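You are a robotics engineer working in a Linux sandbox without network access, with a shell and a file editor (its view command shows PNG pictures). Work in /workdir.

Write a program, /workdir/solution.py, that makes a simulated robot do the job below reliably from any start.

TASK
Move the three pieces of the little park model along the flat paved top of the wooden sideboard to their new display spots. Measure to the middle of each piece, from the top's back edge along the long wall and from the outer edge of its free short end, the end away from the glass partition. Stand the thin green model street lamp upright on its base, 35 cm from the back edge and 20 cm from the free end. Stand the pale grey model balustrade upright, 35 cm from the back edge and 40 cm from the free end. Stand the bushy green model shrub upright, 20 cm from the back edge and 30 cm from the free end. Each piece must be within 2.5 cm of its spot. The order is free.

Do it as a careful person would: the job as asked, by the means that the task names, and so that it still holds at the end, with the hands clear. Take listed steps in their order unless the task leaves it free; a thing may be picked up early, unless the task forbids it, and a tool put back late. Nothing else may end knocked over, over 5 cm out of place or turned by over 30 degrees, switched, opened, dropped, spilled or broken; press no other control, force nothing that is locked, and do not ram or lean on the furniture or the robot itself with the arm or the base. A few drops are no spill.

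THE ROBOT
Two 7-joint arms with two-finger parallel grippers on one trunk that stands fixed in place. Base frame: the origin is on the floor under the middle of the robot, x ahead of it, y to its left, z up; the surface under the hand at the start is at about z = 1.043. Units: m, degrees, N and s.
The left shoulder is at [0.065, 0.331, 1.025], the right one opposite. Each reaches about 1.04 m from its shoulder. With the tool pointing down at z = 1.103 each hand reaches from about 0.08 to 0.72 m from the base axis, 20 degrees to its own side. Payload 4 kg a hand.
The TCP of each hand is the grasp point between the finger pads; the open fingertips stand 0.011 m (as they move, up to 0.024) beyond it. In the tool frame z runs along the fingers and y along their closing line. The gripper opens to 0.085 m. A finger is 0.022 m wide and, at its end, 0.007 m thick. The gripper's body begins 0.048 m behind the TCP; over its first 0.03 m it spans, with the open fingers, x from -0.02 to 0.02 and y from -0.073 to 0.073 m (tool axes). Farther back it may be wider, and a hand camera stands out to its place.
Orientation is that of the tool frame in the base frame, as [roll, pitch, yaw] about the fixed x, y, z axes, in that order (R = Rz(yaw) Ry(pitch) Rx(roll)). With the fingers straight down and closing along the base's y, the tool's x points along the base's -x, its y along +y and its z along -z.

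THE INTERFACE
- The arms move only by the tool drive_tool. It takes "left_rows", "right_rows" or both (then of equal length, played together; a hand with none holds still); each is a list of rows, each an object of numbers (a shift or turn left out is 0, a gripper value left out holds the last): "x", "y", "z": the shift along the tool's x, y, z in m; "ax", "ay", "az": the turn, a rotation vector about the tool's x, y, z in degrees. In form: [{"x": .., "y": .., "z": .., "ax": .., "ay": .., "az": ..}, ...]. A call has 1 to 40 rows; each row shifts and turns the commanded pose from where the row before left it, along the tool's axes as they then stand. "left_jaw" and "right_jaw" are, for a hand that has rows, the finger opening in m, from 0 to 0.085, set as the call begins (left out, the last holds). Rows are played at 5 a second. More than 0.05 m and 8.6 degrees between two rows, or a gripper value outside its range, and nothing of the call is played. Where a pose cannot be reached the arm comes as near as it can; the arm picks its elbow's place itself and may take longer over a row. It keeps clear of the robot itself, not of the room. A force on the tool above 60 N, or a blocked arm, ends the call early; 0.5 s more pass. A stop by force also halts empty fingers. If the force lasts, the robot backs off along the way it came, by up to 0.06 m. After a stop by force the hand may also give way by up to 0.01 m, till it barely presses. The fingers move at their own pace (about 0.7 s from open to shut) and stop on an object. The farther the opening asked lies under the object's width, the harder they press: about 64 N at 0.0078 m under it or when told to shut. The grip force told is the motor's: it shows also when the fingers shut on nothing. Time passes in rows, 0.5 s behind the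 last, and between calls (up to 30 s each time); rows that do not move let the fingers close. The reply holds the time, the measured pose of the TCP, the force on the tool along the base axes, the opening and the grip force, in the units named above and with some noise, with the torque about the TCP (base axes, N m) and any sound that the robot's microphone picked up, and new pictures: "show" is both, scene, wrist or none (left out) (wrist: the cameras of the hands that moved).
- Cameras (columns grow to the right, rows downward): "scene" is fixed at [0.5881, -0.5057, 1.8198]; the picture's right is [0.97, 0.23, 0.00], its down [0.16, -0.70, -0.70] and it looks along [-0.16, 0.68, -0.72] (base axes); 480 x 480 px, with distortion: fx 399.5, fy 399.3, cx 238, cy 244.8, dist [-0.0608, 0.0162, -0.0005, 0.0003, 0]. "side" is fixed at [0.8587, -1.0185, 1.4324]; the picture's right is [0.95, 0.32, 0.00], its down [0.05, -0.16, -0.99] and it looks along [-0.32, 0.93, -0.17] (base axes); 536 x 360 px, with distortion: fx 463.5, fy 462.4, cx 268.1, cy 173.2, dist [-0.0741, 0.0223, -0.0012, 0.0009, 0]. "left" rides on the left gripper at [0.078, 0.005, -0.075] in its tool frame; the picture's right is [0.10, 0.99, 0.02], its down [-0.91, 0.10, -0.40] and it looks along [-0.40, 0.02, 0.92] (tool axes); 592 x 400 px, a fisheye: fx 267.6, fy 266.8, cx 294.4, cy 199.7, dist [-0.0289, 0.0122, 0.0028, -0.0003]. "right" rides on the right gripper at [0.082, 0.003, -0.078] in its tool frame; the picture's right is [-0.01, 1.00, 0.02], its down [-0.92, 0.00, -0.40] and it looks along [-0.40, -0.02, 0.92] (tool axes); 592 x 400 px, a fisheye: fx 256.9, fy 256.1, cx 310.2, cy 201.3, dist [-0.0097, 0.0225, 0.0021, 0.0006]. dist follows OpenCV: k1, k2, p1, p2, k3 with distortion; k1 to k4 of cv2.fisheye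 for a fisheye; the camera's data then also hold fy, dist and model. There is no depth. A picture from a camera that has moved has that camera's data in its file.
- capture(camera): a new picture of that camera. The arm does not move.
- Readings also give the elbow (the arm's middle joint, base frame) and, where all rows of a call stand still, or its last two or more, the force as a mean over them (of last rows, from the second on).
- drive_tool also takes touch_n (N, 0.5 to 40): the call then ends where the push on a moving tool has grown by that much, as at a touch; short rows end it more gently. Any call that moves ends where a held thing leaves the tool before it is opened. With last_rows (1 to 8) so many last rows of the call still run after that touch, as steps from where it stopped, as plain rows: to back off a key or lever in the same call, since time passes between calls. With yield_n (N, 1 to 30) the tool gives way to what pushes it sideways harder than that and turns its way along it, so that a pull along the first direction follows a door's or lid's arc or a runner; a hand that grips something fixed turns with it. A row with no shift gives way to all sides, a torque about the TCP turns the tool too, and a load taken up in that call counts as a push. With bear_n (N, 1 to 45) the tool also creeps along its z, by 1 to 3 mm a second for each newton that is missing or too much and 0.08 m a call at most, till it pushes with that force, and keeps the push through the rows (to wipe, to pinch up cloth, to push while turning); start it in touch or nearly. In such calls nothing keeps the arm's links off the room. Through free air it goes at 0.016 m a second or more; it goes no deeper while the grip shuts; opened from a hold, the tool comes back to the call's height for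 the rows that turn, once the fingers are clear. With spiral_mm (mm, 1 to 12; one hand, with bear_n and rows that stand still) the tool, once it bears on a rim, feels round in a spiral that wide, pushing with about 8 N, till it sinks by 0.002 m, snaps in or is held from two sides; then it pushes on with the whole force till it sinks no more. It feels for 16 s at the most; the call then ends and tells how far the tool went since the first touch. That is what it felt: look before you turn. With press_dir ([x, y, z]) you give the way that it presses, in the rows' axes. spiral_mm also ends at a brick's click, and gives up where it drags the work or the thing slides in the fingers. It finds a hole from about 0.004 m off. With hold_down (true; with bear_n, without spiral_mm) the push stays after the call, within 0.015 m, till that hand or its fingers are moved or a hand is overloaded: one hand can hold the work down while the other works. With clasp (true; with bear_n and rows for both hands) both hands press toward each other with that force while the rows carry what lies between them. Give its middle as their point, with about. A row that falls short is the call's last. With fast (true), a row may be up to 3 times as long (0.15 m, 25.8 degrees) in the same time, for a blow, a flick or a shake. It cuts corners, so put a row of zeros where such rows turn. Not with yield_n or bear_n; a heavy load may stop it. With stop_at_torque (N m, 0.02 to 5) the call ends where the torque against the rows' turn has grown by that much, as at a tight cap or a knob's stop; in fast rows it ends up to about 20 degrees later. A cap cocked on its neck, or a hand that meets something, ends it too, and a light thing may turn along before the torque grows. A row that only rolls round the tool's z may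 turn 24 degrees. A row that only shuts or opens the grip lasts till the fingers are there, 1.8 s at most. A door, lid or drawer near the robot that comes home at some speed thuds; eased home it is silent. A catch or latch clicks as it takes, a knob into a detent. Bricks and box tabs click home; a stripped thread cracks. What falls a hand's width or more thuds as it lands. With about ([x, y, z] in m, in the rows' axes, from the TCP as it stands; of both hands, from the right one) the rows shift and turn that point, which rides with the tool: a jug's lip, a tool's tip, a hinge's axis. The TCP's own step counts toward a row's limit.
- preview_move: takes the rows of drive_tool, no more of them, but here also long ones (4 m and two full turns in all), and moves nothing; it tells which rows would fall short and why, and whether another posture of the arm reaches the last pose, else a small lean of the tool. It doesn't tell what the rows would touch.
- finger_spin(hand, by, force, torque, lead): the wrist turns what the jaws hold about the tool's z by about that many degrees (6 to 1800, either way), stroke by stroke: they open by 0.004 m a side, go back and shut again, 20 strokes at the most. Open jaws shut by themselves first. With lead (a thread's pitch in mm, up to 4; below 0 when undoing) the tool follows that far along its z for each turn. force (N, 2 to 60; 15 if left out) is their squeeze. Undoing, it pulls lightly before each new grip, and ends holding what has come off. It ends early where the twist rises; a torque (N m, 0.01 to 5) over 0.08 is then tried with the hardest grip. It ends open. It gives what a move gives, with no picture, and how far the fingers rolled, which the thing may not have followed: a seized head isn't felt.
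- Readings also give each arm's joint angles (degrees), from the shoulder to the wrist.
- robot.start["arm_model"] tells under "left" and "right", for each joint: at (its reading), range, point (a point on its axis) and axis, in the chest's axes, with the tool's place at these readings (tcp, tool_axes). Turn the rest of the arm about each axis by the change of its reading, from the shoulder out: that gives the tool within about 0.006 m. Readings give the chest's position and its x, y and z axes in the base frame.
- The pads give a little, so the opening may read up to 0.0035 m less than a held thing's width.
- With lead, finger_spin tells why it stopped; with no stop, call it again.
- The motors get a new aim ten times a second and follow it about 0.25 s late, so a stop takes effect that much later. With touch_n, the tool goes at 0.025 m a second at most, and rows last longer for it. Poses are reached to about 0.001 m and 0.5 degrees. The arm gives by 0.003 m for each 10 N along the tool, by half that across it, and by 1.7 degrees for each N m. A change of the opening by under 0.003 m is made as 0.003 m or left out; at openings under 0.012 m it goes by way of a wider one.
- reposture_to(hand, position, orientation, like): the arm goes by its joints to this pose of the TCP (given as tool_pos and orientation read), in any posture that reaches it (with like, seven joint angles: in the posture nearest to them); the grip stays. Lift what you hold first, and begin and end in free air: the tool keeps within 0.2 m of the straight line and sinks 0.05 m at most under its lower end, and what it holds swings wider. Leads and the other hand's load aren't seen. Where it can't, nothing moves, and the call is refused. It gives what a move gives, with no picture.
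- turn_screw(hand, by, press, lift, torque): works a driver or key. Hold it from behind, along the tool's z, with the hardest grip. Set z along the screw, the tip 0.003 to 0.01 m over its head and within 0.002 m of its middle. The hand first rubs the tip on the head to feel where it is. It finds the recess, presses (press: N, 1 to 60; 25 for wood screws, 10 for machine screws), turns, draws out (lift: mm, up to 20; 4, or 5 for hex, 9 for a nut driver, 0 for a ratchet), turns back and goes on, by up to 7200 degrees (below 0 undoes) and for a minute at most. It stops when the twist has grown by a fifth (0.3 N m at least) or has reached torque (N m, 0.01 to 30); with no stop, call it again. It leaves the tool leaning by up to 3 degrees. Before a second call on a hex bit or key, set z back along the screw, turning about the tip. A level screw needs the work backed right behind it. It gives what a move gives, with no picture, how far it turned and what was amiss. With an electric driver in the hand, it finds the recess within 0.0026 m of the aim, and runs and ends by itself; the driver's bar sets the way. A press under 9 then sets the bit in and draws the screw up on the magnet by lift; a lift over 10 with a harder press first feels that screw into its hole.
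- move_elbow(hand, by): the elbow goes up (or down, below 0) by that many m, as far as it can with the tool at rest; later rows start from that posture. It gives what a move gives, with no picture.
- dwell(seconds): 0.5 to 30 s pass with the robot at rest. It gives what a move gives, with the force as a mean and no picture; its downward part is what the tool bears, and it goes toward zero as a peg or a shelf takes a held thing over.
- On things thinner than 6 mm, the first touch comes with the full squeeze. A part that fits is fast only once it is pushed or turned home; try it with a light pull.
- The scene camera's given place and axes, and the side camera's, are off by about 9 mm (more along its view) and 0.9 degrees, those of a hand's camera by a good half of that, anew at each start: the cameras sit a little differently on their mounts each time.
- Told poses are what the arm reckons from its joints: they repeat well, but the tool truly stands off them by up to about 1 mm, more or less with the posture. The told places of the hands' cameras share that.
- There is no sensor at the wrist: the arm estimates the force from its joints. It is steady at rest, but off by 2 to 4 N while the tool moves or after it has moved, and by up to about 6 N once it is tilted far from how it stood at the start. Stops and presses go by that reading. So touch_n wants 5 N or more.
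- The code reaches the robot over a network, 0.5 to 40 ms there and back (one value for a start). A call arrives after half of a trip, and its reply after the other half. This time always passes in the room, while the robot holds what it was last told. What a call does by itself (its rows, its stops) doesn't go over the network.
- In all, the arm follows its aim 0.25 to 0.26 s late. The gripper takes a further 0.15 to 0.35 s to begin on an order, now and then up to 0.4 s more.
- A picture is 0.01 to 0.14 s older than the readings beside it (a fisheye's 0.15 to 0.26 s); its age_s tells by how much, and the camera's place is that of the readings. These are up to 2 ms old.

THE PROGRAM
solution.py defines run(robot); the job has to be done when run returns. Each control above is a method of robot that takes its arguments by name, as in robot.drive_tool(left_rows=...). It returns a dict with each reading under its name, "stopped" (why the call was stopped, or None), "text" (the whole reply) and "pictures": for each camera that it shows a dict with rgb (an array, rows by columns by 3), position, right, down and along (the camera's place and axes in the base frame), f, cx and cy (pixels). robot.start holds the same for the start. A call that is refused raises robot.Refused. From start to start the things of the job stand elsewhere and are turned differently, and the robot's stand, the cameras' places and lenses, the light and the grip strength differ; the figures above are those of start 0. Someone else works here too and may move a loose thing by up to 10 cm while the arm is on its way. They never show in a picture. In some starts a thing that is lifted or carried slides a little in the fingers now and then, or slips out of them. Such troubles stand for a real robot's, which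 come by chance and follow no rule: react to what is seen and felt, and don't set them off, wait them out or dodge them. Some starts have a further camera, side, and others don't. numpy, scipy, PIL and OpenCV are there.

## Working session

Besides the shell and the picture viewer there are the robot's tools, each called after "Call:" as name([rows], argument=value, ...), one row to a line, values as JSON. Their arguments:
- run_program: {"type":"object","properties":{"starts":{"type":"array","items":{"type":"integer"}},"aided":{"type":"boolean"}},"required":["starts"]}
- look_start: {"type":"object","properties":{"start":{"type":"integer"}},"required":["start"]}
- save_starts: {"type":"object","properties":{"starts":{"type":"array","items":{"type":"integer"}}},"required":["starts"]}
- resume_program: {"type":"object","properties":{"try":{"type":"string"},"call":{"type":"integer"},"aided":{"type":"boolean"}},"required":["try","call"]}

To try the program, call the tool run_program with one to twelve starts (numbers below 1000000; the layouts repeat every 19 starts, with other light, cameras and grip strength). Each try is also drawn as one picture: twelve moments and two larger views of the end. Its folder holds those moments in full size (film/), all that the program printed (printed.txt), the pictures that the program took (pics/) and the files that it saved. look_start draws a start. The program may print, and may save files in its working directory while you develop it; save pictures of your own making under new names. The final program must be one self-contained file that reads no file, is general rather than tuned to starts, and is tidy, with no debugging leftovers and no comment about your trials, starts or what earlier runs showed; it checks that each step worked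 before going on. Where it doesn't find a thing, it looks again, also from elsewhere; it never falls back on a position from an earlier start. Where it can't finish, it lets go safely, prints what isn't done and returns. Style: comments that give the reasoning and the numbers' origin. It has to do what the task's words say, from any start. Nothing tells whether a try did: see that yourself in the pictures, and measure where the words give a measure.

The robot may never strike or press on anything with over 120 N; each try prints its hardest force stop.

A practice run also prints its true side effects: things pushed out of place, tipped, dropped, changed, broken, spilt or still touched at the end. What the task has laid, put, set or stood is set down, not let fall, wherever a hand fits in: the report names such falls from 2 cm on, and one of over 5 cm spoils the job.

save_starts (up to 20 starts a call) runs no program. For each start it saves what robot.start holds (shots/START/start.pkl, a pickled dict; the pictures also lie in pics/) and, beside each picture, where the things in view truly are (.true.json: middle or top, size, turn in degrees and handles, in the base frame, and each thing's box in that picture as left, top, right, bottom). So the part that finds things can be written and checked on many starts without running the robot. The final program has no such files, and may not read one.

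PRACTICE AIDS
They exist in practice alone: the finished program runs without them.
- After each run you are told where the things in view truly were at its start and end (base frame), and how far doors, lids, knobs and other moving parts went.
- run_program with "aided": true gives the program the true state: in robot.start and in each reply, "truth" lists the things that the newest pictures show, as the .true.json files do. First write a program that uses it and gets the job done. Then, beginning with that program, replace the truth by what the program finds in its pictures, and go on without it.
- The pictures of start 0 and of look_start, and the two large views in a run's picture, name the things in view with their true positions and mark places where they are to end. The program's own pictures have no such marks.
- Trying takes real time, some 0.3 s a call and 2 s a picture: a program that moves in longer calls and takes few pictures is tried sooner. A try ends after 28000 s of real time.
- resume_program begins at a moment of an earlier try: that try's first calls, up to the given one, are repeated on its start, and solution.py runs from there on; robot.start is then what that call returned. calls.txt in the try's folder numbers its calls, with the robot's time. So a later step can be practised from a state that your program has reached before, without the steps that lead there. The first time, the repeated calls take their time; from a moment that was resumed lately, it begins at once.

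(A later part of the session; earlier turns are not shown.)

```bash
cd /workdir && ls && wc -l dev/*.py && cat mk.sh && cat ed.py && cat dev/f_job.py
```

```text
__pycache__
cal.pkl
cam.py
cases.pkl
crops.py
dev
ed.py
hand.sh
lg.py
lib.py
mk.sh
mont.py
pics
runs
sheet.py
short.sh
shots
shrubvol.npy
solution.py
start0
t1.py
t10.py
t11.py
t2.py
t20.py
t21.py
t22.py
t23.py
t24.py
t25.py
t26.py
t27.py
t28.py
t29.py
t3.py
t30.py
t31.py
t32.py
t33.py
t34.py
t35.py
t36.py
t4.py
t5.py
t6.py
t7.py
t8.py
t9.py
tops.pkl
tr.py
v
   162 dev/a_geom.py
   155 dev/b_vision.py
  1276 dev/built.py
   100 dev/c_top.py
   274 dev/d_pieces.py
   209 dev/e_plan.py
   376 dev/f_job.py
    37 dev/m0.py
    20 dev/y_topple.py
    48 dev/z_debug.py
  2657 total
#!/bin/bash
# mk.sh [extra dev files]: builds solution.py
cd /workdir; cat dev/[a-h]_*.py "$@" > solution.py; python3 -m py_compile solution.py
def sub(p,a,b,new):
    p='dev/'+p+'.py'; s=open(p).read(); i=s.index(a); j=s.index(b,i) if b else len(s); open(p,'w').write(s[:i]+new+s[j:])
def rep(p,a,b):
    p='dev/'+p+'.py'; s=open(p).read(); assert s.count(a)==1,(a,s.count(a)); open(p,'w').write(s.replace(a,b))


# ---------------------------------------------------------------- the job

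def lookout(x, y, z, heading, tilt):
    return Pose(np.array([x, y, z]), attitude(heading, tilt))


# All well above the pieces and close to the robot, so they are safe before the walls
# are known. The survey's headings and tilts differ so that the mount errors show.
PARKED = {"left": lookout(0.42, 0.33, 1.36, -10, 55), "right": lookout(0.38, -0.36, 1.36, 40, 62)}
SURVEY = [("right", lookout(0.42, -0.33, 1.36, 0, 50)), ("right", lookout(0.64, -0.20, 1.28, 0, 30)),
          ("right", lookout(0.58, -0.02, 1.31, 55, 55)), ("left", lookout(0.42, 0.33, 1.36, 0, 50)),
          ("left", lookout(0.58, 0.05, 1.30, -35, 45)), ("left", lookout(0.58, 0.22, 1.31, 45, 45)),
          ("left", lookout(0.60, 0.38, 1.31, 5, 30))]
SEARCH = [("left", lookout(0.50, 0.36, 1.30, 0, 50)), ("left", lookout(0.45, 0.25, 1.29, 20, 25)),
          ("left", lookout(0.55, 0.02, 1.30, -20, 35)), ("right", lookout(0.52, -0.15, 1.30, 20, 45)),
          ("right", lookout(0.55, -0.28, 1.29, -10, 25))]

ON_SPOT = 0.015   # leaves a centimetre of the tolerance for the error of measuring
MOVED = 0.018     # more than two fits of one piece differ, even from afar
MOST_MOVES = 24   # three are needed; the rest is for pieces that slip or get moved


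class Job:
    def __init__(self, robot):
        self.robot, self.reading = robot, robot.start
        self.arms = {hand: Arm(robot.start, hand) for hand in HANDS}
        self.active = "right"  # the hand that may be away from its parking place
        self.mounts, self.top, self.pieces = {}, None, {}
        self.lost, self.failed = set(SPOTS), []

    # ---- moving

    def pose(self, hand):
        return tool_pose(self.reading, hand)

    def drive(self, hand, way, speed=0.2, **options):
        """Go through the poses in straight lines; returns why it stopped early, or None."""
        here, rows = self.pose(hand), []
        for target in way:
            for pose in here.steps_to(target, speed / 5, 8):  # 5 rows a second, of 8.6 degrees at most
                step = np.concatenate([here.local(pose.p), here.turn_to(pose)])
                rows.append(dict(zip(("x", "y", "z", "ax", "ay", "az"), step.tolist())))
                here = pose
        rows.append({})  # the arm lags and pictures are late: let it come to rest
        for first in range(0, len(rows), 40):
            self.reading = self.robot.drive_tool(**{hand + "_rows": rows[first:first + 40]}, **options)
            if self.reading["stopped"]:
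                return self.reading["stopped"]
        return None

    def go(self, hand, way, speed=0.2, **options):
        """Drive, and make sure that the tool got there."""
        stopped = self.drive(hand, way, speed, **options)
        here = self.pose(hand)
        if stopped or np.linalg.norm(here.p - way[-1].p) > 0.008 or np.linalg.norm(here.turn_to(way[-1])) > 4:
            raise Trouble(f"the {hand} hand did not arrive: {stopped or 'it fell short'}")

    def reaches(self, hand, way):
        """Ask the robot whether the arm can follow these poses from where it is."""
        poses = [self.pose(hand)] + way
        rows = [dict(zip(("x", "y", "z", "ax", "ay", "az"), np.concatenate([a.local(b.p), a.turn_to(b)]).tolist()))
                for a, b in zip(poses, poses[1:])]
        return "fall short" not in self.robot.preview_move(**{hand + "_rows": rows})["text"]

    def jaws(self, hand, opening):
        self.reading = self.robot.drive_tool(**{hand + "_rows": [{}], hand + "_jaw": float(np.clip(opening, 0, OPEN))})
        return self.reading[hand + "_grip_width"]

    def holding(self, hand):
        """The jaws are never told to shut fully, so a grip force means a thing in them."""
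        return self.reading[hand + "_gripper_force"] > 8

    def unfold(self, hand):
        """Go by the joints to the parking place: elbow up, camera on top, joints mid-range."""
        pose = PARKED[hand]
        self.reading = self.robot.reposture_to(
            hand=hand, position=pose.p.tolist(), like=[50, -25, 25, 85, 25, 75, -20],
            orientation=Rotation.from_matrix(pose.R).as_euler("xyz", degrees=True).tolist())
        self.go(hand, [pose])

    def travel(self, hand, target, opening=OPEN):
        """Take an empty hand to a pose above the pieces, with the other one parked."""
        if hand != self.active:
            self.travel(self.active, PARKED[self.active])
            self.active = hand
        if not self.reaches(hand, [target]):
            self.drive(hand, [PARKED[hand]])  # away from the walls first: a move by the joints swings wide
            self.unfold(hand)
        self.go(hand, [target], **{hand + "_jaw": opening})

    # ---- seeing

    def view(self, camera, reply):
        balls = np.vstack([arm.balls(self.reading) for arm in self.arms.values()])
        return View(camera, reply["pictures"][camera], balls, self.mounts.get(camera, np.zeros(6)))

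    def snap(self, camera):
        return self.view(camera, self.robot.capture(camera=camera))

    def look(self):
        """Pictures of this moment from both hands and the scene camera."""
        return [view for view in map(self.snap, self.mounts) if add_evidence(view, self.top)]

    def survey(self):
        """Calibrate, and find the top and the pieces; if the top stays unclear, look from elsewhere."""
        # At the start the hands face the other way round, which shows the mount errors best.
        views = [self.view(hand, self.robot.start) for hand in HANDS]
        for hand in HANDS[::-1]:
            self.unfold(hand)
        for lookouts in (SURVEY, SEARCH):
            for hand, pose in lookouts:
                self.travel(hand, pose)
                views.append(self.snap(hand))
            views.append(self.snap("scene"))
            try:
                self.mounts, height, paved_points = calibrate(views)
                self.top = find_top(views, height, paved_points)
                break
            except Trouble:
                if lookouts is SEARCH:
                    raise
        self.find([view for view in views[-6:] if add_evidence(view, self.top)], SPOTS)

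    def find(self, views, names):
        for name in sorted(names):
            piece = locate(views, self.top, name, self.pieces.get(name))
            if piece is None:
                self.lost.add(name)
            else:
                self.pieces[name] = piece
                self.lost.discard(name)

    def doubtful(self, views):
        """The pieces whose places these pictures show, but not clearly with them there."""
        fits = {name: match(views, piece) for name, piece in self.pieces.items()}
        return {name for name, fit in fits.items() if fit is not None and fit < CLEAR_MATCH[name]}

    def watch(self, *closely):
        """Look; measure the named pieces afresh, and any other that is lost or in doubt."""
        views = self.look()
        self.find(views, self.doubtful(views) | self.lost | set(closely))

    def search(self):
        for hand, pose in SEARCH:
            if self.lost:
                self.travel(hand, pose)
                self.watch()

    # ---- deciding

    def offset(self, name):
        return np.linalg.norm((self.pieces[name].middle - self.top.spot(*SPOTS[name]))[:2])

    def unplaced(self, limit):
        return [name for name, piece in self.pieces.items()
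                if name not in self.lost and (piece.fallen or self.offset(name) > limit)]

    def plan(self, piece, ends):
        """The best move of either hand that leaves the piece in one of these poses, or None."""
        moves = []
        for hand, idle in (HANDS, HANDS[::-1]):
            obstacles = [piece_balls(other) for other in self.pieces.values() if other.name != piece.name]
            obstacles.append(placed(PARKED[idle], OPEN_HAND))
            for hold in (FALLEN_HOLDS if piece.fallen else STANDING_HOLDS)[piece.name]:
                planner = Planner(self.top, self.arms[hand], piece, hold, np.vstack(obstacles), self.failed)
                moves.append(planner.best_move(ends))
        return min(filter(None, moves), key=lambda move: move.cost + 2 * (move.hand != self.active), default=None)

    def plan_home(self, piece):
        return self.plan(piece, all_round(self.top.spot(*SPOTS[piece.name])))

    def plan_halt(self, piece):
        """A move to open paving from where a new grasp can take the piece home, or None."""
        others = np.array([other.middle for other in self.pieces.values() if other.name != piece.name]).reshape(-1, 3)
        places = [place for place in self.top.grid(0.1, 0.12).reshape(-1, 3) if (cdist([place], others) > 0.17).all()]
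        lying = Pose((piece.pose.p - piece.middle) * (1, 1, 0) + (piece.pose.p[2] - self.top.height) * UP, piece.pose.R)
        for rest in [UPRIGHT, lying] if piece.fallen else [UPRIGHT]:
            for place in sorted(places, key=lambda place: np.linalg.norm(place - piece.middle))[:8]:
                ends = all_round(place, rest, 30)
                while move := self.plan(piece, ends):
                    if self.plan_home(piece.at(move.stations[-1])):
                        return move
                    ends = [end for end in ends if end is not move.stations[-1]]
        return None

    def choose(self, names):
        """The easiest move; the lamp is preferred, being the one most in the others' way."""
        moves = [move for move in (self.plan_home(self.pieces[name]) for name in names) if move]
        if moves:
            return min(moves, key=lambda move: move.cost - 8 * (move.piece.name == "lamp"))
        return next(filter(None, (self.plan_halt(self.pieces[name]) for name in names)), None)

    # ---- one move

    def expect(self, before, names, limit):
        for name in names:
            if np.linalg.norm(self.pieces[name].middle - before[name].middle) > limit:
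                raise Trouble(f"the {name} is not where it was")

    def confirm(self, move, before, shaded=False):
        """Look again. Gives the piece's pose, if all still stands as the move was planned for.
        Once the hand shades the piece its colours fade, and only a new place for it counts."""
        name = move.piece.name
        self.watch(name)
        if shaded:
            self.lost.discard(name)
        if name in self.lost:
            raise Trouble(f"the {name} is no longer seen")
        self.expect(before, [name], 0.010)  # the open jaws have some 12 mm to spare on each side
        self.expect(before, before, MOVED)
        seen = self.pieces[name].pose
        # The lamp looks alike from front and back, so a half turn of it is no turn.
        twins = [seen.times(Pose(np.zeros(3), turn(UP, half))) for half in (0, 180 * (name == "lamp"))]
        seen = min(twins, key=lambda pose: np.linalg.norm(move.piece.pose.turn_to(pose)))
        if np.linalg.norm(move.piece.pose.turn_to(seen)) > 12 and not shaded:
            raise Trouble(f"the {name} is turned from how it was")
        return seen

    def grip(self, move):
        """Close step by step till the hold's force is felt, and check the width of what is held."""
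        hand, hold = move.hand, move.hold
        expected = hold.width * move.piece.scale[0]
        margin = 0.004 + 0.2 * expected  # the pads give, and the shrub is far from round
        # The force is at its most 10 mm under the width, and the jaws' least step is 3 mm.
        for asked in np.arange(expected - 0.005, max(expected - margin - 0.010, 0.001), -0.0035):
            width = self.jaws(hand, asked)
            if self.reading[hand + "_gripper_force"] > hold.force or width - asked > 0.010:
                break
        if not self.holding(hand) or abs(width - expected) > margin:
            raise Trouble(f"no proper grip on the {move.piece.name}: the jaws stand at {width * 1000:.0f} mm")

    def in_hand(self, move):
        return move.piece.at(self.pose(move.hand).times(move.grasp.inverse()))

    def headroom(self, move):
        """How far the held piece hangs above the top."""
        return self.in_hand(move).lowest - self.top.height

    def inspect(self, move):
        """Look at all pieces. Gives the move with its grasp as it now is, since the
        held one may have slid or swung in the fingers."""
        name, tool, views = move.piece.name, self.pose(move.hand), self.look()
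        self.find(views, self.doubtful(views) - {name})
        # From the hand that holds it, the lamp is all but hidden by the fingers.
        views = [view for view in views if (view.camera, name) != (move.hand, "lamp")]
        seen = locate_held(views, self.in_hand(move), tool, self.headroom(move))
        return move if seen is None else move._replace(grasp=seen.pose.inverse().times(tool))

    def carry(self, move):
        """Lift the piece and take it along its route, looking after each leg.
        Whatever happens on the way, it is on the top again when this ends."""
        hand, name, taken, before = move.hand, move.piece.name, move.grasp, dict(self.pieces)
        path = carry_path(move.piece, move.grasp, move.stations, self.top)
        legs = [path[:1]] + [path[k:k + 6] for k in range(1, len(path), 6)]
        try:
            for leg in legs:
                self.go(hand, leg, CARRY_SPEED)
                if not self.holding(hand):
                    raise Trouble(f"the {name} has left the fingers")
                move = self.inspect(move)
                if leg is not legs[-1]:
                    self.check_load(move, taken, before)
            self.square(move, move.stations[-1])
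        finally:
            if self.holding(hand):
                self.lower(move)
            self.pieces[name] = self.resting(self.in_hand(move))

    def check_load(self, move, taken, before):
        """End the carrying here if the load would soon drag or the way may be blocked."""
        swing = np.degrees(np.arccos(min(taken.R[2] @ move.grasp.R[2], 1)))
        try:
            # How a fallen piece lay is known only roughly, so more may pass for no swing.
            if self.headroom(move) < 0.006 or swing > (30 if move.piece.fallen else 9):
                raise Trouble(f"the {move.piece.name} has slid in the fingers")
            self.expect(before, before, MOVED)
        except Trouble:
            self.square(move, self.resting(self.in_hand(move)).pose)
            raise

    def square(self, move, end):
        """Make up for any shift in the hand, so that the piece hangs just over its end pose."""
        height = np.clip(self.headroom(move), 0.004, 0.012)
        self.go(move.hand, [end.times(move.grasp).shifted(height * UP)], CARRY_SPEED)

    def resting(self, piece):
        """The nearest way of resting on the top for a piece that is let go."""
        rest = max([UPRIGHT] + SIDES[piece.name], key=lambda rest: rest.R[2] @ piece.pose.R[2])
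        yaw = bearing(piece.pose.R[:, 0]) if rest is UPRIGHT else bearing(piece.pose.R[:, 2]) - bearing(rest.R[:, 2])
        return piece.at(Pose(np.append(piece.pose.p[:2], self.top.height), turn(UP, yaw)).times(rest))

    def lower(self, move):
        """Sink slowly till the top takes the piece. The force reading drifts by some
        newtons, so a touch that comes too high counts only if it comes again."""
        for _ in range(2):
            bottom = self.pose(move.hand).shifted(-(max(self.headroom(move), 0) + 0.011) * UP)
            touched = self.drive(move.hand, [bottom], 0.008, touch_n=6)
            if not touched or self.headroom(move) < 0.004 or not self.holding(move.hand):
                break

    def withdraw(self, hand, distance):
        """Draw the open hand straight back, and only then up."""
        near = self.pose(hand).backed(distance)
        self.drive(hand, [near], 0.06)
        self.drive(hand, [hover_over(near, self.arms[hand], self.top)], 0.15)

    def perform(self, move):
        hand, name, before = move.hand, move.piece.name, dict(self.pieces)
        tool, last = (station.times(move.grasp) for station in (move.stations[0], move.stations[-1]))
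        self.travel(hand, hover_over(tool.backed(STANDOFF), self.arms[hand], self.top), move.hold.opening)
        route = carry_path(move.piece, move.grasp, move.stations, self.top)[::3]
        if not self.reaches(hand, [tool.backed(STANDOFF), tool, *route, last, last.backed(STANDOFF)]):
            raise Trouble(f"the {hand} arm can't follow the route")
        self.confirm(move, before)
        try:
            self.go(hand, [tool.backed(STANDOFF)], 0.08)
            seen = self.confirm(move, before)
            tool = Pose(seen.times(move.grasp).p, tool.R)
            self.go(hand, [tool.backed(STANDOFF), tool], 0.025, touch_n=9)
            self.confirm(move, dict(self.pieces), shaded=True)
            try:
                self.grip(move)
                grasp = seen.inverse().times(self.pose(hand))
                self.carry(move._replace(grasp=grasp, stations=[seen] + move.stations[1:]))
            finally:
                self.jaws(hand, move.hold.opening)
                tool = self.pose(hand)
        finally:
            self.withdraw(hand, max(0, STANDOFF + tool.local(self.pose(hand).p)[2]))
            self.watch(name)

    # ---- the whole

    def work(self):
        self.survey()
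        for _ in range(MOST_MOVES):
            try:
                self.search()
                if not self.unplaced(ON_SPOT):
                    self.travel(self.active, PARKED[self.active])
                    self.watch(*SPOTS)
                    self.search()
                    if not self.unplaced(ON_SPOT):
                        return
                move = self.choose(self.unplaced(ON_SPOT))
                if move is None:
                    print("No safe grasp and route is found for what is left.")
                    return
                self.failed.append(move)  # until it has worked
                self.perform(move)
                self.failed.pop()
            except (Trouble, self.robot.Refused) as trouble:
                print(f"Planning anew: {trouble}")

    def report(self):
        for name in SPOTS:
            if name in self.lost:
                print(f"NOT DONE: the {name} is not found.")
                continue
            piece = self.pieces[name]
            from_back, from_end = self.top.measure(piece.middle)
            print(f"{'NOT DONE' if name in self.unplaced(TOLERANCE) else 'Done'}: the {name} "
                  f"{'lies' if piece.fallen else 'stands'} {from_back * 100:.1f} cm from the back edge "
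                  f"and {from_end * 100:.1f} cm from the free end.")


def run(robot):
    job = Job(robot)
    try:
        job.work()
        job.travel(job.active, PARKED[job.active])
    except (Trouble, robot.Refused) as trouble:
        print(f"Stopped: {trouble}")
    job.report()
```

```bash
cd /workdir && cat dev/e_plan.py
```

```text
# ---------------------------------------------------------------- planning

CARRY_HEIGHT = 0.018  # clear of the paving, yet a piece that slips falls next to nothing
CARRY_SPEED = 0.045   # m/s: after a slip the late stop drags the lamp's head under 2 cm; it topples at 3
STANDOFF = 0.075      # the last straight stretch before a grasp, and the first after it
TRAVEL_HEIGHT = 0.20  # of the empty hand's underside: 5 cm over the lamp
LEAST_GAP, GOOD_GAP = 0.004, 0.035  # about the error of a fit; enough not to think about

# What fills space, as balls: the part that is gripped, and what the fingers must miss.
CORES = {
    "lamp": np.vstack([chain((0, 0, 0.02), (0, 0, 0.12), 0.007, 9), [(0, 0, GLOBE_HEIGHT, 0.0135)]]),
    "balustrade": chain((PILLAR_X, 0, 0.014), (PILLAR_X, 0, 0.085), 0.0145, 6),
    "shrub": np.column_stack([turned([(0.021, 0.035), (0.021, 0.062)]), np.full(24, 0.012)]),
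}
FRINGES = {
    "lamp": np.vstack([chain((-0.024, 0, z), (0.024, 0, z), 0.008, 5) for z in (0.091, 0.107)]
                      + [np.column_stack([turned([(0.010, 0.006)]), np.full(12, 0.007)])]),
    "balustrade": np.vstack([chain((-0.053, y, z), (0.053, y, z), 0.010, 8)
                             for y in (-0.028, 0.028) for z in (0.009, 0.030)]),
    "shrub": np.vstack([LEAF_CLUMPS, np.column_stack([turned([(0.015, 0.007)]), np.full(12, 0.008)])]),
}

# A hold: the point between the pads (in the piece's frame), how far short of it the
# TCP stays, the width there, the opening to come in with, the least grip force,
# and the tool's tilts to choose from.
Hold = namedtuple("Hold", "point short width opening force tilts")
LIGHT, MEDIUM, FIRM = 14, 24, 32  # newtons; the jaws' lightest grip is about 20
# By its globe the lamp hangs plumb, and the hand stays above the other pieces.
GLOBE = Hold((0, 0, GLOBE_HEIGHT), 0.004, 0.0245, 0.055, LIGHT, (15, 25, 35, 45, 55, 65))
# The railings are nearly as wide as the jaws open. The pillar is off-centre, so grip it firmly.
PILLAR = Hold((PILLAR_X, 0, 0.064), 0.002, 0.026, 0.050, FIRM, (10, 20, 30, 40, 50, 60))
# High up on the shrub, since deeper in the hand its leaves would foul the finger links.
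CROWN = Hold((0, 0, 0.057), 0.003, 0.062, OPEN, MEDIUM, (15, 25, 35, 45, 52, 60))
STANDING_HOLDS = {"lamp": [GLOBE], "balustrade": [PILLAR], "shrub": [CROWN]}
# Standing a fallen piece up takes a quarter turn of the hand, which may begin tilted either way.
EITHER_WAY = range(-40, 51, 10)
FALLEN_HOLDS = {
    "lamp": [GLOBE._replace(short=0.011, opening=0.045, force=MEDIUM, tilts=EITHER_WAY),
             Hold((0, 0, 0.060), 0.011, 0.011, 0.040, MEDIUM, EITHER_WAY)],  # the pole, below the sign
    "balustrade": [PILLAR._replace(tilts=EITHER_WAY)],
    "shrub": [CROWN._replace(point=(0, 0, 0.048), short=0.012, tilts=EITHER_WAY)],
}

# `grasp` is the tool's pose in the piece's frame, `stations` the piece's poses on its way.
Move = namedtuple("Move", "cost hand piece hold grasp stations")


def piece_balls(piece, *tables):
    balls = np.vstack([table[piece.name] for table in tables or (CORES, FRINGES)])
    return np.column_stack([piece.points(balls[:, :3]), balls[:, 3] * piece.scale[0]])


def gap(balls, others):
    return (cdist(balls[:, :3], others[:, :3]) - balls[:, 3:] - others[:, 3]).min()


def underside(pose, balls):
    return (pose.carry(balls[:, :3])[:, 2] - balls[:, 3]).min()


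def carry_path(piece, grasp, stations, top):
    """Tool poses that take a held piece by the stations, its lowest point at carrying height."""
    tools = [station.times(grasp) for station in stations]
    path = tools[:1] + [pose for a, b in zip(tools, tools[1:]) for pose in a.steps_to(b, 0.025, 8)]
    lowest = [piece.at(pose.times(grasp.inverse())).lowest for pose in path]
    return [pose.shifted((top.height + CARRY_HEIGHT - low) * UP) for pose, low in zip(path, lowest)]


def hover_over(tool, arm, top):
    """The tool raised to travelling height, and drawn in as far as the arm needs for that."""
    raised = tool.shifted(max(0, top.height + TRAVEL_HEIGHT - underside(tool, OPEN_HAND)) * UP)
    wrist = raised.backed(arm.tool).p - arm.shoulder
    outward = wrist * (1, 1, 0)
    limit = np.sqrt(max(0, (arm.upper + arm.fore - 0.04) ** 2 - wrist[2] ** 2))
    return raised.shifted(-max(0, np.linalg.norm(outward) - limit) * unit(outward))


class Planner:
    """Weighs the ways for one arm to move a piece by one hold past the obstacles
    (balls), shunning grasps like those of the moves that have failed."""

    def __init__(self, top, arm, piece, hold, obstacles, failed):
        self.top, self.arm, self.piece, self.hold, self.obstacles = top, arm, piece, hold, obstacles
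        self.shunned = [move.grasp for move in failed if (move.hand, move.hold) == (arm.hand, hold)]
        self.open_hand = hand_balls(hold.opening)
        self.shut_hand = hand_balls(hold.width * piece.scale[0])

    def posture(self, tool):
        """How awkward a tool pose is for the arm with its elbow up, and the arm's links."""
        arm = self.arm
        wrist = tool.backed(arm.tool).p
        span = np.linalg.norm(wrist - arm.shoulder)
        slack = arm.upper + arm.fore - span
        if slack < 0.012 or span < 0.33 or wrist[0] < arm.shoulder[0] + 0.05:
            return np.inf, None
        out = (wrist - arm.shoulder) / span
        along = (span ** 2 + arm.upper ** 2 - arm.fore ** 2) / (2 * span)
        elbow = arm.shoulder + along * out + np.sqrt(arm.upper ** 2 - along ** 2) * unit(UP - out[2] * out)
        bend = np.degrees(np.arccos(np.clip(unit(wrist - elbow) @ tool.R[:, 2], -1, 1)))
        twist = abs(wrap(bearing(tool.R[:, 1]) + 90 - bearing(out)))
        if bend > 110 or twist > 135:  # the wrist's joints end at 117 and 175 degrees
            return np.inf, None
        # A straight elbow or a straight wrist leaves the arm little freedom.
        cost = (max(0, 0.05 - slack) / 0.025) ** 2 + (max(0, 30 - bend) / 15) ** 2 + (twist / 70) ** 2
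        return cost, link_balls(arm.shoulder, elbow, wrist)

    def clearance(self, balls):
        return min(gap(balls, self.obstacles), self.top.wall_gap(balls).min())

    def sweep(self, tools, hand, load=None):
        """The cost of the postures and of the gaps along some tool poses."""
        # A load may have stood closer to something than it is allowed to come again.
        excused = 0 if load is None else max(0, 0.012 - self.clearance(placed(tools[0], load)))
        awkward, crowded = [], []
        for tool in tools:
            cost, links = self.posture(tool)
            if links is None:
                return np.inf
            balls = np.vstack([placed(tool, hand), links])
            # Fingertips may come close to the paving; the bulkier a part, the less so.
            over = balls[self.top.inset(balls[:, :3]) > -balls[:, 3] - 0.02]
            if (over[:, 2] - 1.25 * over[:, 3] < self.top.height).any():
                return np.inf
            distance = self.clearance(balls)
            if load is not None:
                fading = ramp(np.linalg.norm(tool.p - tools[0].p), 0.08, 0.02)
                distance = min(distance, self.clearance(placed(tool, load)) + excused * fading)
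            if distance < LEAST_GAP:
                return np.inf
            awkward.append(cost)
            crowded.append((max(0, GOOD_GAP - distance) / 0.01) ** 3)
        return max(awkward) + 0.25 * max(crowded) + 0.1 * sum(crowded)

    def visit(self, tool):
        """The cost of coming down to a grasp with open jaws, or of leaving it."""
        near = tool.backed(STANDOFF)
        way = [tool] + tool.steps_to(near, 0.02, 90) + near.steps_to(hover_over(near, self.arm, self.top), 0.03, 90)
        return self.sweep(way, self.open_hand)

    def fit(self, grasp):
        """The cost of how the hand lies on the piece itself."""
        piece = self.piece
        fringe = piece_balls(piece.at(UPRIGHT), FRINGES)
        room = min(gap(placed(grasp, hand), fringe) for hand in (self.open_hand, self.shut_hand))
        cost = (np.degrees(np.arccos(np.clip(-grasp.R[2, 2], -1, 1))) / 50) ** 2  # best from above
        if piece.name == "shrub":  # leaves are bound to be touched: the less the better
            return cost + (min(0, room) / 0.004) ** 2
        lengthwise = grasp.R[0, 1] ** 2
        # Closing along the balustrade, the pads bear its overhang; along the lamp's sign, they may catch on it.
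        cost += 5 * (1 - lengthwise) if piece.name == "balustrade" else 15 * lengthwise ** 3 * (not piece.fallen)
        return np.inf if room < 0.001 else cost + (max(0, 0.007 - room) / 0.003) ** 2

    def grasps(self):
        """The grasps by which the piece can be taken where it is, with their costs."""
        piece, hold = self.piece, self.hold
        for heading, tilt in itertools.product(range(0, 360, 10), hold.tilts):
            axes = attitude(bearing(piece.pose.R[:, 0]) + heading, tilt)
            tool = Pose(piece.points(hold.point), axes).backed(hold.short)
            # On a fallen piece the fingertips must stay just above the paving, yet the piece on the pads.
            rise = max(0, self.top.height + 0.002 - underside(tool, self.shut_hand))
            tool = tool.shifted(rise * UP)
            grasp = piece.pose.inverse().times(tool)
            cost = self.fit(grasp) + (rise / 0.003) ** 2 if rise < 0.006 else np.inf
            if cost < np.inf:
                failures = sum(np.linalg.norm(grasp.turn_to(other)) < 25 for other in self.shunned)
                cost += self.visit(tool) + 2 * failures ** 3  # once may be chance, twice hardly
            if cost < np.inf:
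                yield cost, grasp

    def route(self, grasp, end):
        """The best way to carry the piece to a pose: straight, or round by one corner."""
        piece, top, start = self.piece, self.top, self.piece.pose
        load = piece_balls(piece.at(grasp.inverse()))

        def cost(stations):
            return self.sweep(carry_path(piece, grasp, stations, top), self.shut_hand, load)

        best = cost([start, end]), [start, end]
        corners = top.grid(0.07, 0.05).reshape(-1, 3)
        legs = cdist(corners, [start.p, end.p])
        detours = 0.3 + (legs.sum(1) - np.linalg.norm(end.p - start.p)) / 0.08
        for k in np.argsort(detours)[:60]:
            if detours[k] >= best[0]:
                break
            corner = Pose(corners[k], start.R @ turn(start.turn_to(end), legs[k, 0] / legs[k].sum()))
            best = min(best, (detours[k] + cost([start, corner, end]), [start, corner, end]), key=lambda b: b[0])
        return best

    def best_move(self, ends):
        """The cheapest move that leaves the piece in one of these poses, or None."""
        pairs = []
        for cost, grasp in sorted(self.grasps(), key=lambda g: g[0])[:40]:
            options = [(cost + self.visit(end.times(grasp)), grasp, end) for end in ends]
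            pairs += sorted(options, key=lambda o: o[0])[:2]
        best = None
        for rank, (cost, grasp, end) in enumerate(sorted(pairs, key=lambda p: p[0])[:20]):
            if cost == np.inf or best and (rank >= 4 or cost >= best.cost):
                break
            extra, stations = self.route(grasp, end)
            if cost + extra < (best.cost if best else np.inf):
                best = Move(cost + extra, self.arm.hand, self.piece, self.hold, grasp, stations)
        return best


def all_round(place, rest=UPRIGHT, step=15):
    """A piece's poses at a place, turned every way."""
    return [Pose(place, turn(UP, yaw)).times(rest) for yaw in range(0, 360, step)]
```

```bash
cd /workdir && cat dev/d_pieces.py
```

```text
# ---------------------------------------------------------------- the pieces

def box(xs, ys, zs):
    return np.array(list(itertools.product(xs, ys, zs)), float)


def turned(profile, x=0.0):
    """Corners of a round part with an upright axis, from (radius, height) pairs."""
    angles = np.radians(np.arange(0, 360, 30))
    return np.array([(x + r * np.cos(a), r * np.sin(a), z) for r, z in profile for a in angles])


def ball(x, y, z, radius):
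    latitudes = np.radians(np.arange(-75, 90, 30))
    return radius * turned(zip(np.cos(latitudes), np.sin(latitudes))) + (x, y, z)


# Shapes as measured in rectified close-ups, at a middling size; each piece's own
# size is fitted. A piece's origin is on its underside, below its middle.
GLOBE_HEIGHT = 0.137
PILLAR_X = -0.0445
LEAF_CLUMPS = np.array([  # x, y, z and radius in mm
    (20, 26, 26, 12), (-20, 18, 27, 10), (-11, 1, 29, 12), (11, 7, 30, 9), (20, -9, 30, 11),
    (-22, -18, 36, 13), (-9, -29, 39, 7), (-13, 13, 42, 9), (-8, 0, 55, 9), (-15, -24, 55, 10),
    (8, 12, 56, 10), (-29, 5, 57, 7), (-18, 23, 60, 12)]) / 1000
SIZES = {"lamp": (0.060, 0.032, 0.150), "balustrade": (0.120, 0.070, 0.090), "shrub": (0.064, 0.064, 0.072)}
PARTS = {  # convex parts with their materials; later ones cover earlier ones, seen from above
    "lamp": [("lime", turned([(0.016, 0), (0.013, 0.009)])),
             ("lime", turned([(0.0065, 0.009), (0.004, 0.125)])),
             ("sign", box((-0.030, 0.030), (-0.0045, 0.0045), (0.084, 0.114))),
             ("white", ball(0, 0, GLOBE_HEIGHT, 0.0128))],
    "balustrade": [("bars", box((-0.059, 0.059), (-0.034, -0.031), (0, 0.038))),
                   ("bars", box((-0.059, 0.059), (0.031, 0.034), (0, 0.038))),
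                   ("pale", box((-0.060, 0.060), (-0.035, 0.035), (0, 0.005))),
                   ("pale", turned([(0.0125, 0.005), (0.0125, 0.073), (0.007, 0.084)], PILLAR_X)),
                   ("gold", ball(PILLAR_X, 0, 0.092, 0.0062))],
    "shrub": [("pot", turned([(0.021, 0), (0.023, 0.014)]))] + [("leaf", ball(*clump)) for clump in LEAF_CLUMPS],
}
# Which of the three axes share a scale factor.
STRETCH = {"lamp": [0, 0, 1], "balustrade": [0, 1, 2], "shrub": [0, 0, 0]}
# A few telling points of each piece, for the coarse search.
MARKS = {
    "lamp": [("lime", (0, 0, z)) for z in (0.005, 0.025, 0.045, 0.065)]
    + [("sign", (x, 0, 0.099)) for x in (-0.022, 0.022)] + [("white", (0, 0, GLOBE_HEIGHT))] * 2,
    "balustrade": [("pale", (x, y, 0.005)) for x in (-0.052, -0.02, 0.02, 0.052) for y in (-0.028, 0, 0.028)]
    + [("pale", (PILLAR_X, 0, z)) for z in (0.055, 0.065, 0.075)] + [("gold", (PILLAR_X, 0, 0.092))],
    "shrub": [("leaf", clump[:3]) for clump in LEAF_CLUMPS] + [("pot", (0, 0, 0.005))] * 2,
}
UPRIGHT = Pose(np.zeros(3), np.eye(3))
# The ways a fallen piece can lie; the round shrub may have rolled any way.
SIDES = {"lamp": [Pose(0.0155 * UP, turn([1, 0, 0], -91))],
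         "balustrade": [Pose(0.035 * UP, turn([1, 0, 0], angle)) for angle in (-90, 90)],
         "shrub": [Pose(0.033 * UP, turn([1, 0, 0], -90) @ turn(UP, roll)) for roll in range(0, 360, 30)]}


class Piece(namedtuple("Piece", "name pose scale")):
    """A piece as it is believed to be: its frame and its size against the model's."""

    def at(self, pose):
        return self._replace(pose=pose)

    def points(self, model_points):
        return self.pose.carry(np.asarray(model_points) * self.scale)

    @property
    def middle(self):
        return self.points(SIZES[self.name][2] / 2 * UP)

    @property
    def lowest(self):
        return min(self.points(corners)[:, 2].min() for _, corners in PARTS[self.name])

    @property
    def fallen(self):
        return self.pose.R[2, 2] < np.cos(np.radians(45))


def add_evidence(view, top):
    """Give the view one map for each material: positive where a pixel speaks for
    it, negative where against, 0 where it can't tell. False if there's no paving
    in view to judge colours by. The limits lie between the colours' measured ranges."""
    colours = relative_colours(view, top.grid(0.015, 0.01).reshape(-1, 3))
    if colours is None:
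        return False
    red, blue, light = colours
    green = ramp(red, -0.10, -0.28) * ramp(blue, 0.02, -0.10)  # the glass upstand is bluer
    lime = green * ramp(light, -0.25, 0.05)
    leaf = green * ramp(light, 0.30, 0.10)
    pale = ramp(blue + 0.15 * light, 0.08, 0.20) * ramp(light, -0.25, 0.0) * ramp(red, -0.45, -0.3)
    white = pale * ramp(light, 0.30, 0.65)
    crimson = ramp(red + blue, 0.12, 0.25) * ramp(red, -0.04, 0.06) * ramp(blue, -0.08, 0.03)  # wood is yellower
    # The sign's red face blurs to brown where it meets its green frame: bridge that seam.
    sign = cv2.morphologyEx(np.maximum(crimson, lime), cv2.MORPH_CLOSE, np.ones((5, 5), np.uint8))
    gold = ramp(blue, -0.08, -0.22) * ramp(red, -0.22, -0.12) * ramp(light, -0.1, 0.15)
    pot = np.maximum(ramp(red, 0.15, 0.28), ramp(red, 0.05, 0.15) * ramp(light, -0.2, -0.45))  # lit or shaded
    # Beyond the sideboard, the room has pale walls and brown wood of its own.
    trust = np.where(top.is_backdrop(view.pose.p, view.sight), 1, 0.1)
    # A pixel with any piece's colour may be one piece hiding another.
    doubt = 1 - 0.7 * np.maximum.reduce([green, pale, sign])

    def evidence(match, reward=1.0, penalty=1.0):
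        return ((match * reward - (1 - match) * penalty * doubt) * view.free).astype(np.float32)

    view.evidence = {
        "lime": evidence(lime),
        "sign": evidence(sign, 1.0, 1 - pale),    # its letters are white
        "white": evidence(white, trust, 1 - pale),  # shaded, the globe is merely pale
        "pale": evidence(pale, trust),
        "bars": evidence(pale, trust, 0.4),       # one sees through between the bars
        "gold": evidence(gold, 4 * trust, 0.5),   # small, but it pins the pillar down
        "leaf": evidence(leaf, 1.0, ramp(light, -1.3, -0.6)),  # deep shade has no colour
        "pot": evidence(pot, trust, 0.25),
    }
    return True


class Closeup:
    """A view's evidence round one place, redrawn as by a plain camera aimed there."""

    PIXEL, HALF = 0.0012, 90  # 22 cm across: the longest piece and room to shift it

    def __init__(self, view, target):
        along = unit(target - view.pose.p)
        right = unit(np.cross(view.pose.R[:, 1], along))
        distance = np.linalg.norm(target - view.pose.p)
        self.pose = Pose(view.pose.p, np.column_stack([right, np.cross(along, right), along]))
        self.focal = distance / self.PIXEL
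        steps = np.arange(-self.HALF, self.HALF) * self.PIXEL
        points = self.pose.carry(np.swapaxes(level_grid(steps, steps, distance), 0, 1))
        *maps, self.free = view.sample(points, *view.evidence.values(), view.free)
        self.maps = dict(zip(view.evidence, maps))
        self.weight = min(1.0, view.focal[0] / self.focal)  # coarse pictures count for less

    def judge(self, piece):
        """The evidence summed over the piece's outline, and the area seen of it."""
        canvas = np.zeros(self.free.shape, np.uint8)
        labels = {}
        relative = piece.at(self.pose.inverse().times(piece.pose))
        for material, corners in PARTS[piece.name]:
            label = labels.setdefault(material, len(labels) + 1)
            local = relative.points(corners)
            pixels = local[:, :2] / np.maximum(local[:, 2:], 0.01) * self.focal + self.HALF
            cv2.fillConvexPoly(canvas, cv2.convexHull((pixels * 16).astype(np.int32)), label, shift=4)
        total = sum(self.maps[material][canvas == label].sum() for material, label in labels.items())
        return self.weight * np.array([total, self.free[canvas > 0].sum()])


def closeups(views, piece):
    shots = [Closeup(view, piece.middle) for view in views]
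    return [shot for shot in shots if shot.judge(piece)[1] > 0]


def support(views, piece):
    """The evidence for a piece at its place, and the area that it rests on."""
    return sum((shot.judge(piece) for shot in closeups(views, piece)), np.zeros(2))


# What a fit may vary, of shift (0 to 2) and rotation vector (3 to 5).
FLAT, ROLLING, LIFTED, LEANING = [0, 1, 5], [0, 1, 3, 4, 5], [0, 1, 2, 5], [0, 1, 2, 3, 4, 5]


def refine(views, piece, free=None, resize=False):
    """Shift and turn a piece till it best fits the pictures; with `resize`, scale it too."""
    shots = closeups(views, piece)
    # Shift, rotation vector and scale factors, in steps that move an outline by some 3 mm.
    steps = np.array([0.003] * 3 + [3, 3, 6] + [0.04] * 3)
    free = free or (ROLLING if piece.name == "shrub" and piece.fallen else FLAT)
    free = free + [6 + k for k in set(STRETCH[piece.name])] * resize
    middle = piece.middle

    def varied(values):
        change = np.zeros(9)
        change[free] = values * steps[free]
        spin = turn(change[3:6], 1)
        pose = Pose(middle + change[:3] + spin @ (piece.pose.p - middle), spin @ piece.pose.R)
        return Piece(piece.name, pose, piece.scale + change[6:][STRETCH[piece.name]])

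    def cost(values):
        trial = varied(values)
        oddness = (((trial.scale - 1) / 0.08) ** 4).sum()  # sizes differ by some percent only
        return 10 * oddness * len(shots) - sum(shot.judge(trial)[0] for shot in shots)

    best = np.zeros(len(free))
    for span in (1.5, -1.0, 0.5):  # restarts, since the pixel grid makes the cost rough
        simplex = np.vstack([best, best + span * np.eye(len(free))])
        best = minimize(cost, best, method="Nelder-Mead",
                        options={"initial_simplex": simplex, "xatol": 0.08, "fatol": 3, "maxfev": 200}).x
    return varied(best)


def scan(views, top, name, scale, rest):
    """Search the whole top for a piece that rests in a given way. Yields, for each
    turn, how well its marks fit where they fit best, and the piece at that place."""
    cell = 0.004
    grid = top.grid(cell)
    marks = []
    for material, point in MARKS[name]:
        point = rest.carry(point * scale)
        total, count = np.sum([view.sample(grid + point[2] * UP, view.evidence[material], view.free)
                               for view in views], axis=0)
        marks.append((point, cv2.GaussianBlur(total / (count + 1), (0, 0), 0.8)))
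    for yaw in range(0, 360, 8):
        total = np.zeros(grid.shape[:2])
        for point, plan in marks:
            x, y, _ = turn(UP, yaw) @ point / cell
            total += cv2.warpAffine(plan, np.array([[1, 0, -y], [0, 1, -x]]), total.shape[::-1])
        place = grid[np.unravel_index(total.argmax(), total.shape)]
        yield total.max(), Piece(name, Pose(place, top.frame.R @ turn(UP, yaw)).times(rest), scale)


def guesses(views, top, name, scale, rests):
    """The likeliest few poses of a piece that really differ in how they are turned."""
    hits = sorted((hit for rest in rests for hit in scan(views, top, name, scale, rest)), key=lambda hit: -hit[0])
    ranked = sorted((piece for _, piece in hits[:60]), key=lambda piece: -support(views, piece)[0])
    chosen = []
    for piece in ranked:
        if all(np.linalg.norm(piece.pose.turn_to(other.pose)) > 35 for other in chosen):
            chosen.append(piece)
    return chosen[:3]


# Evidence per pixel of outline: a piece in full view gets about the first figure or more,
# and wrong places stay under the second.
CLEAR_MATCH = {"lamp": 0.45, "balustrade": 0.60, "shrub": 0.52}
LEAST_MATCH = {"lamp": 0.15, "balustrade": 0.35, "shrub": 0.35}
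LEAST_AREA = 200  # pixels of close-up: about a fifth of the lamp's outline


def match(views, piece):
    """How well the pictures bear a piece out; None where they show too little of its place."""
    total, area = support(views, piece)
    return total / area if area > LEAST_AREA else None


def locate(views, top, name, known=None):
    """The piece as these pictures show it, or None. Without `known`, its size is fitted too."""
    if not views:
        return None
    options = []
    if known is not None:
        near = refine(views, known)
        if (match(views, near) or 0) > CLEAR_MATCH[name] and np.linalg.norm(near.middle - known.middle) < 0.008:
            return near
        options.append((near, 1.05))  # in doubt it has stayed as it was
    scale = np.ones(3) if known is None else known.scale
    for rests, odds in (([UPRIGHT], 1.0), (SIDES[name], 0.85)):  # and in doubt it stands
        options += [(refine(views, guess, resize=known is None), odds)
                    for guess in guesses(views, top, name, scale, rests)]
    best, _ = max(options, key=lambda option: support(views, option[0])[0] * option[1])
    return best if (match(views, best) or 0) > LEAST_MATCH[name] else None


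def locate_held(views, piece, tool, headroom):
    """A held piece as these pictures show it, or None. From where it is believed to
    be it may have slid down as far as the top, or swung about the jaws' closing line."""
    shots = closeups(views, piece)

    def score(option):
        return sum(shot.judge(option)[0] for shot in shots)

    def slipped(drop, swing):
        pivot = tool.times(Pose(np.zeros(3), turn([0, 1, 0], swing))).times(tool.inverse())
        return piece.at(pivot.times(piece.pose.shifted(-drop * UP)))

    drops = np.linspace(0, headroom, 5)
    slid = refine(views, max((slipped(drop, 0) for drop in drops), key=score), LIFTED)
    swings = [slipped(drop, swing) for drop in drops for swing in range(-40, 41, 4)]
    swung = refine(views, max([slid] + swings, key=score), LEANING)
    total, area = support(views, slid)
    # With more freedom a fit always gains a hundredth or so; only a clear gain means a lean.
    seen = swung if score(swung) > total + 0.04 * area else slid
    return seen if (match(views, seen) or 0) > LEAST_MATCH[piece.name] else None
```

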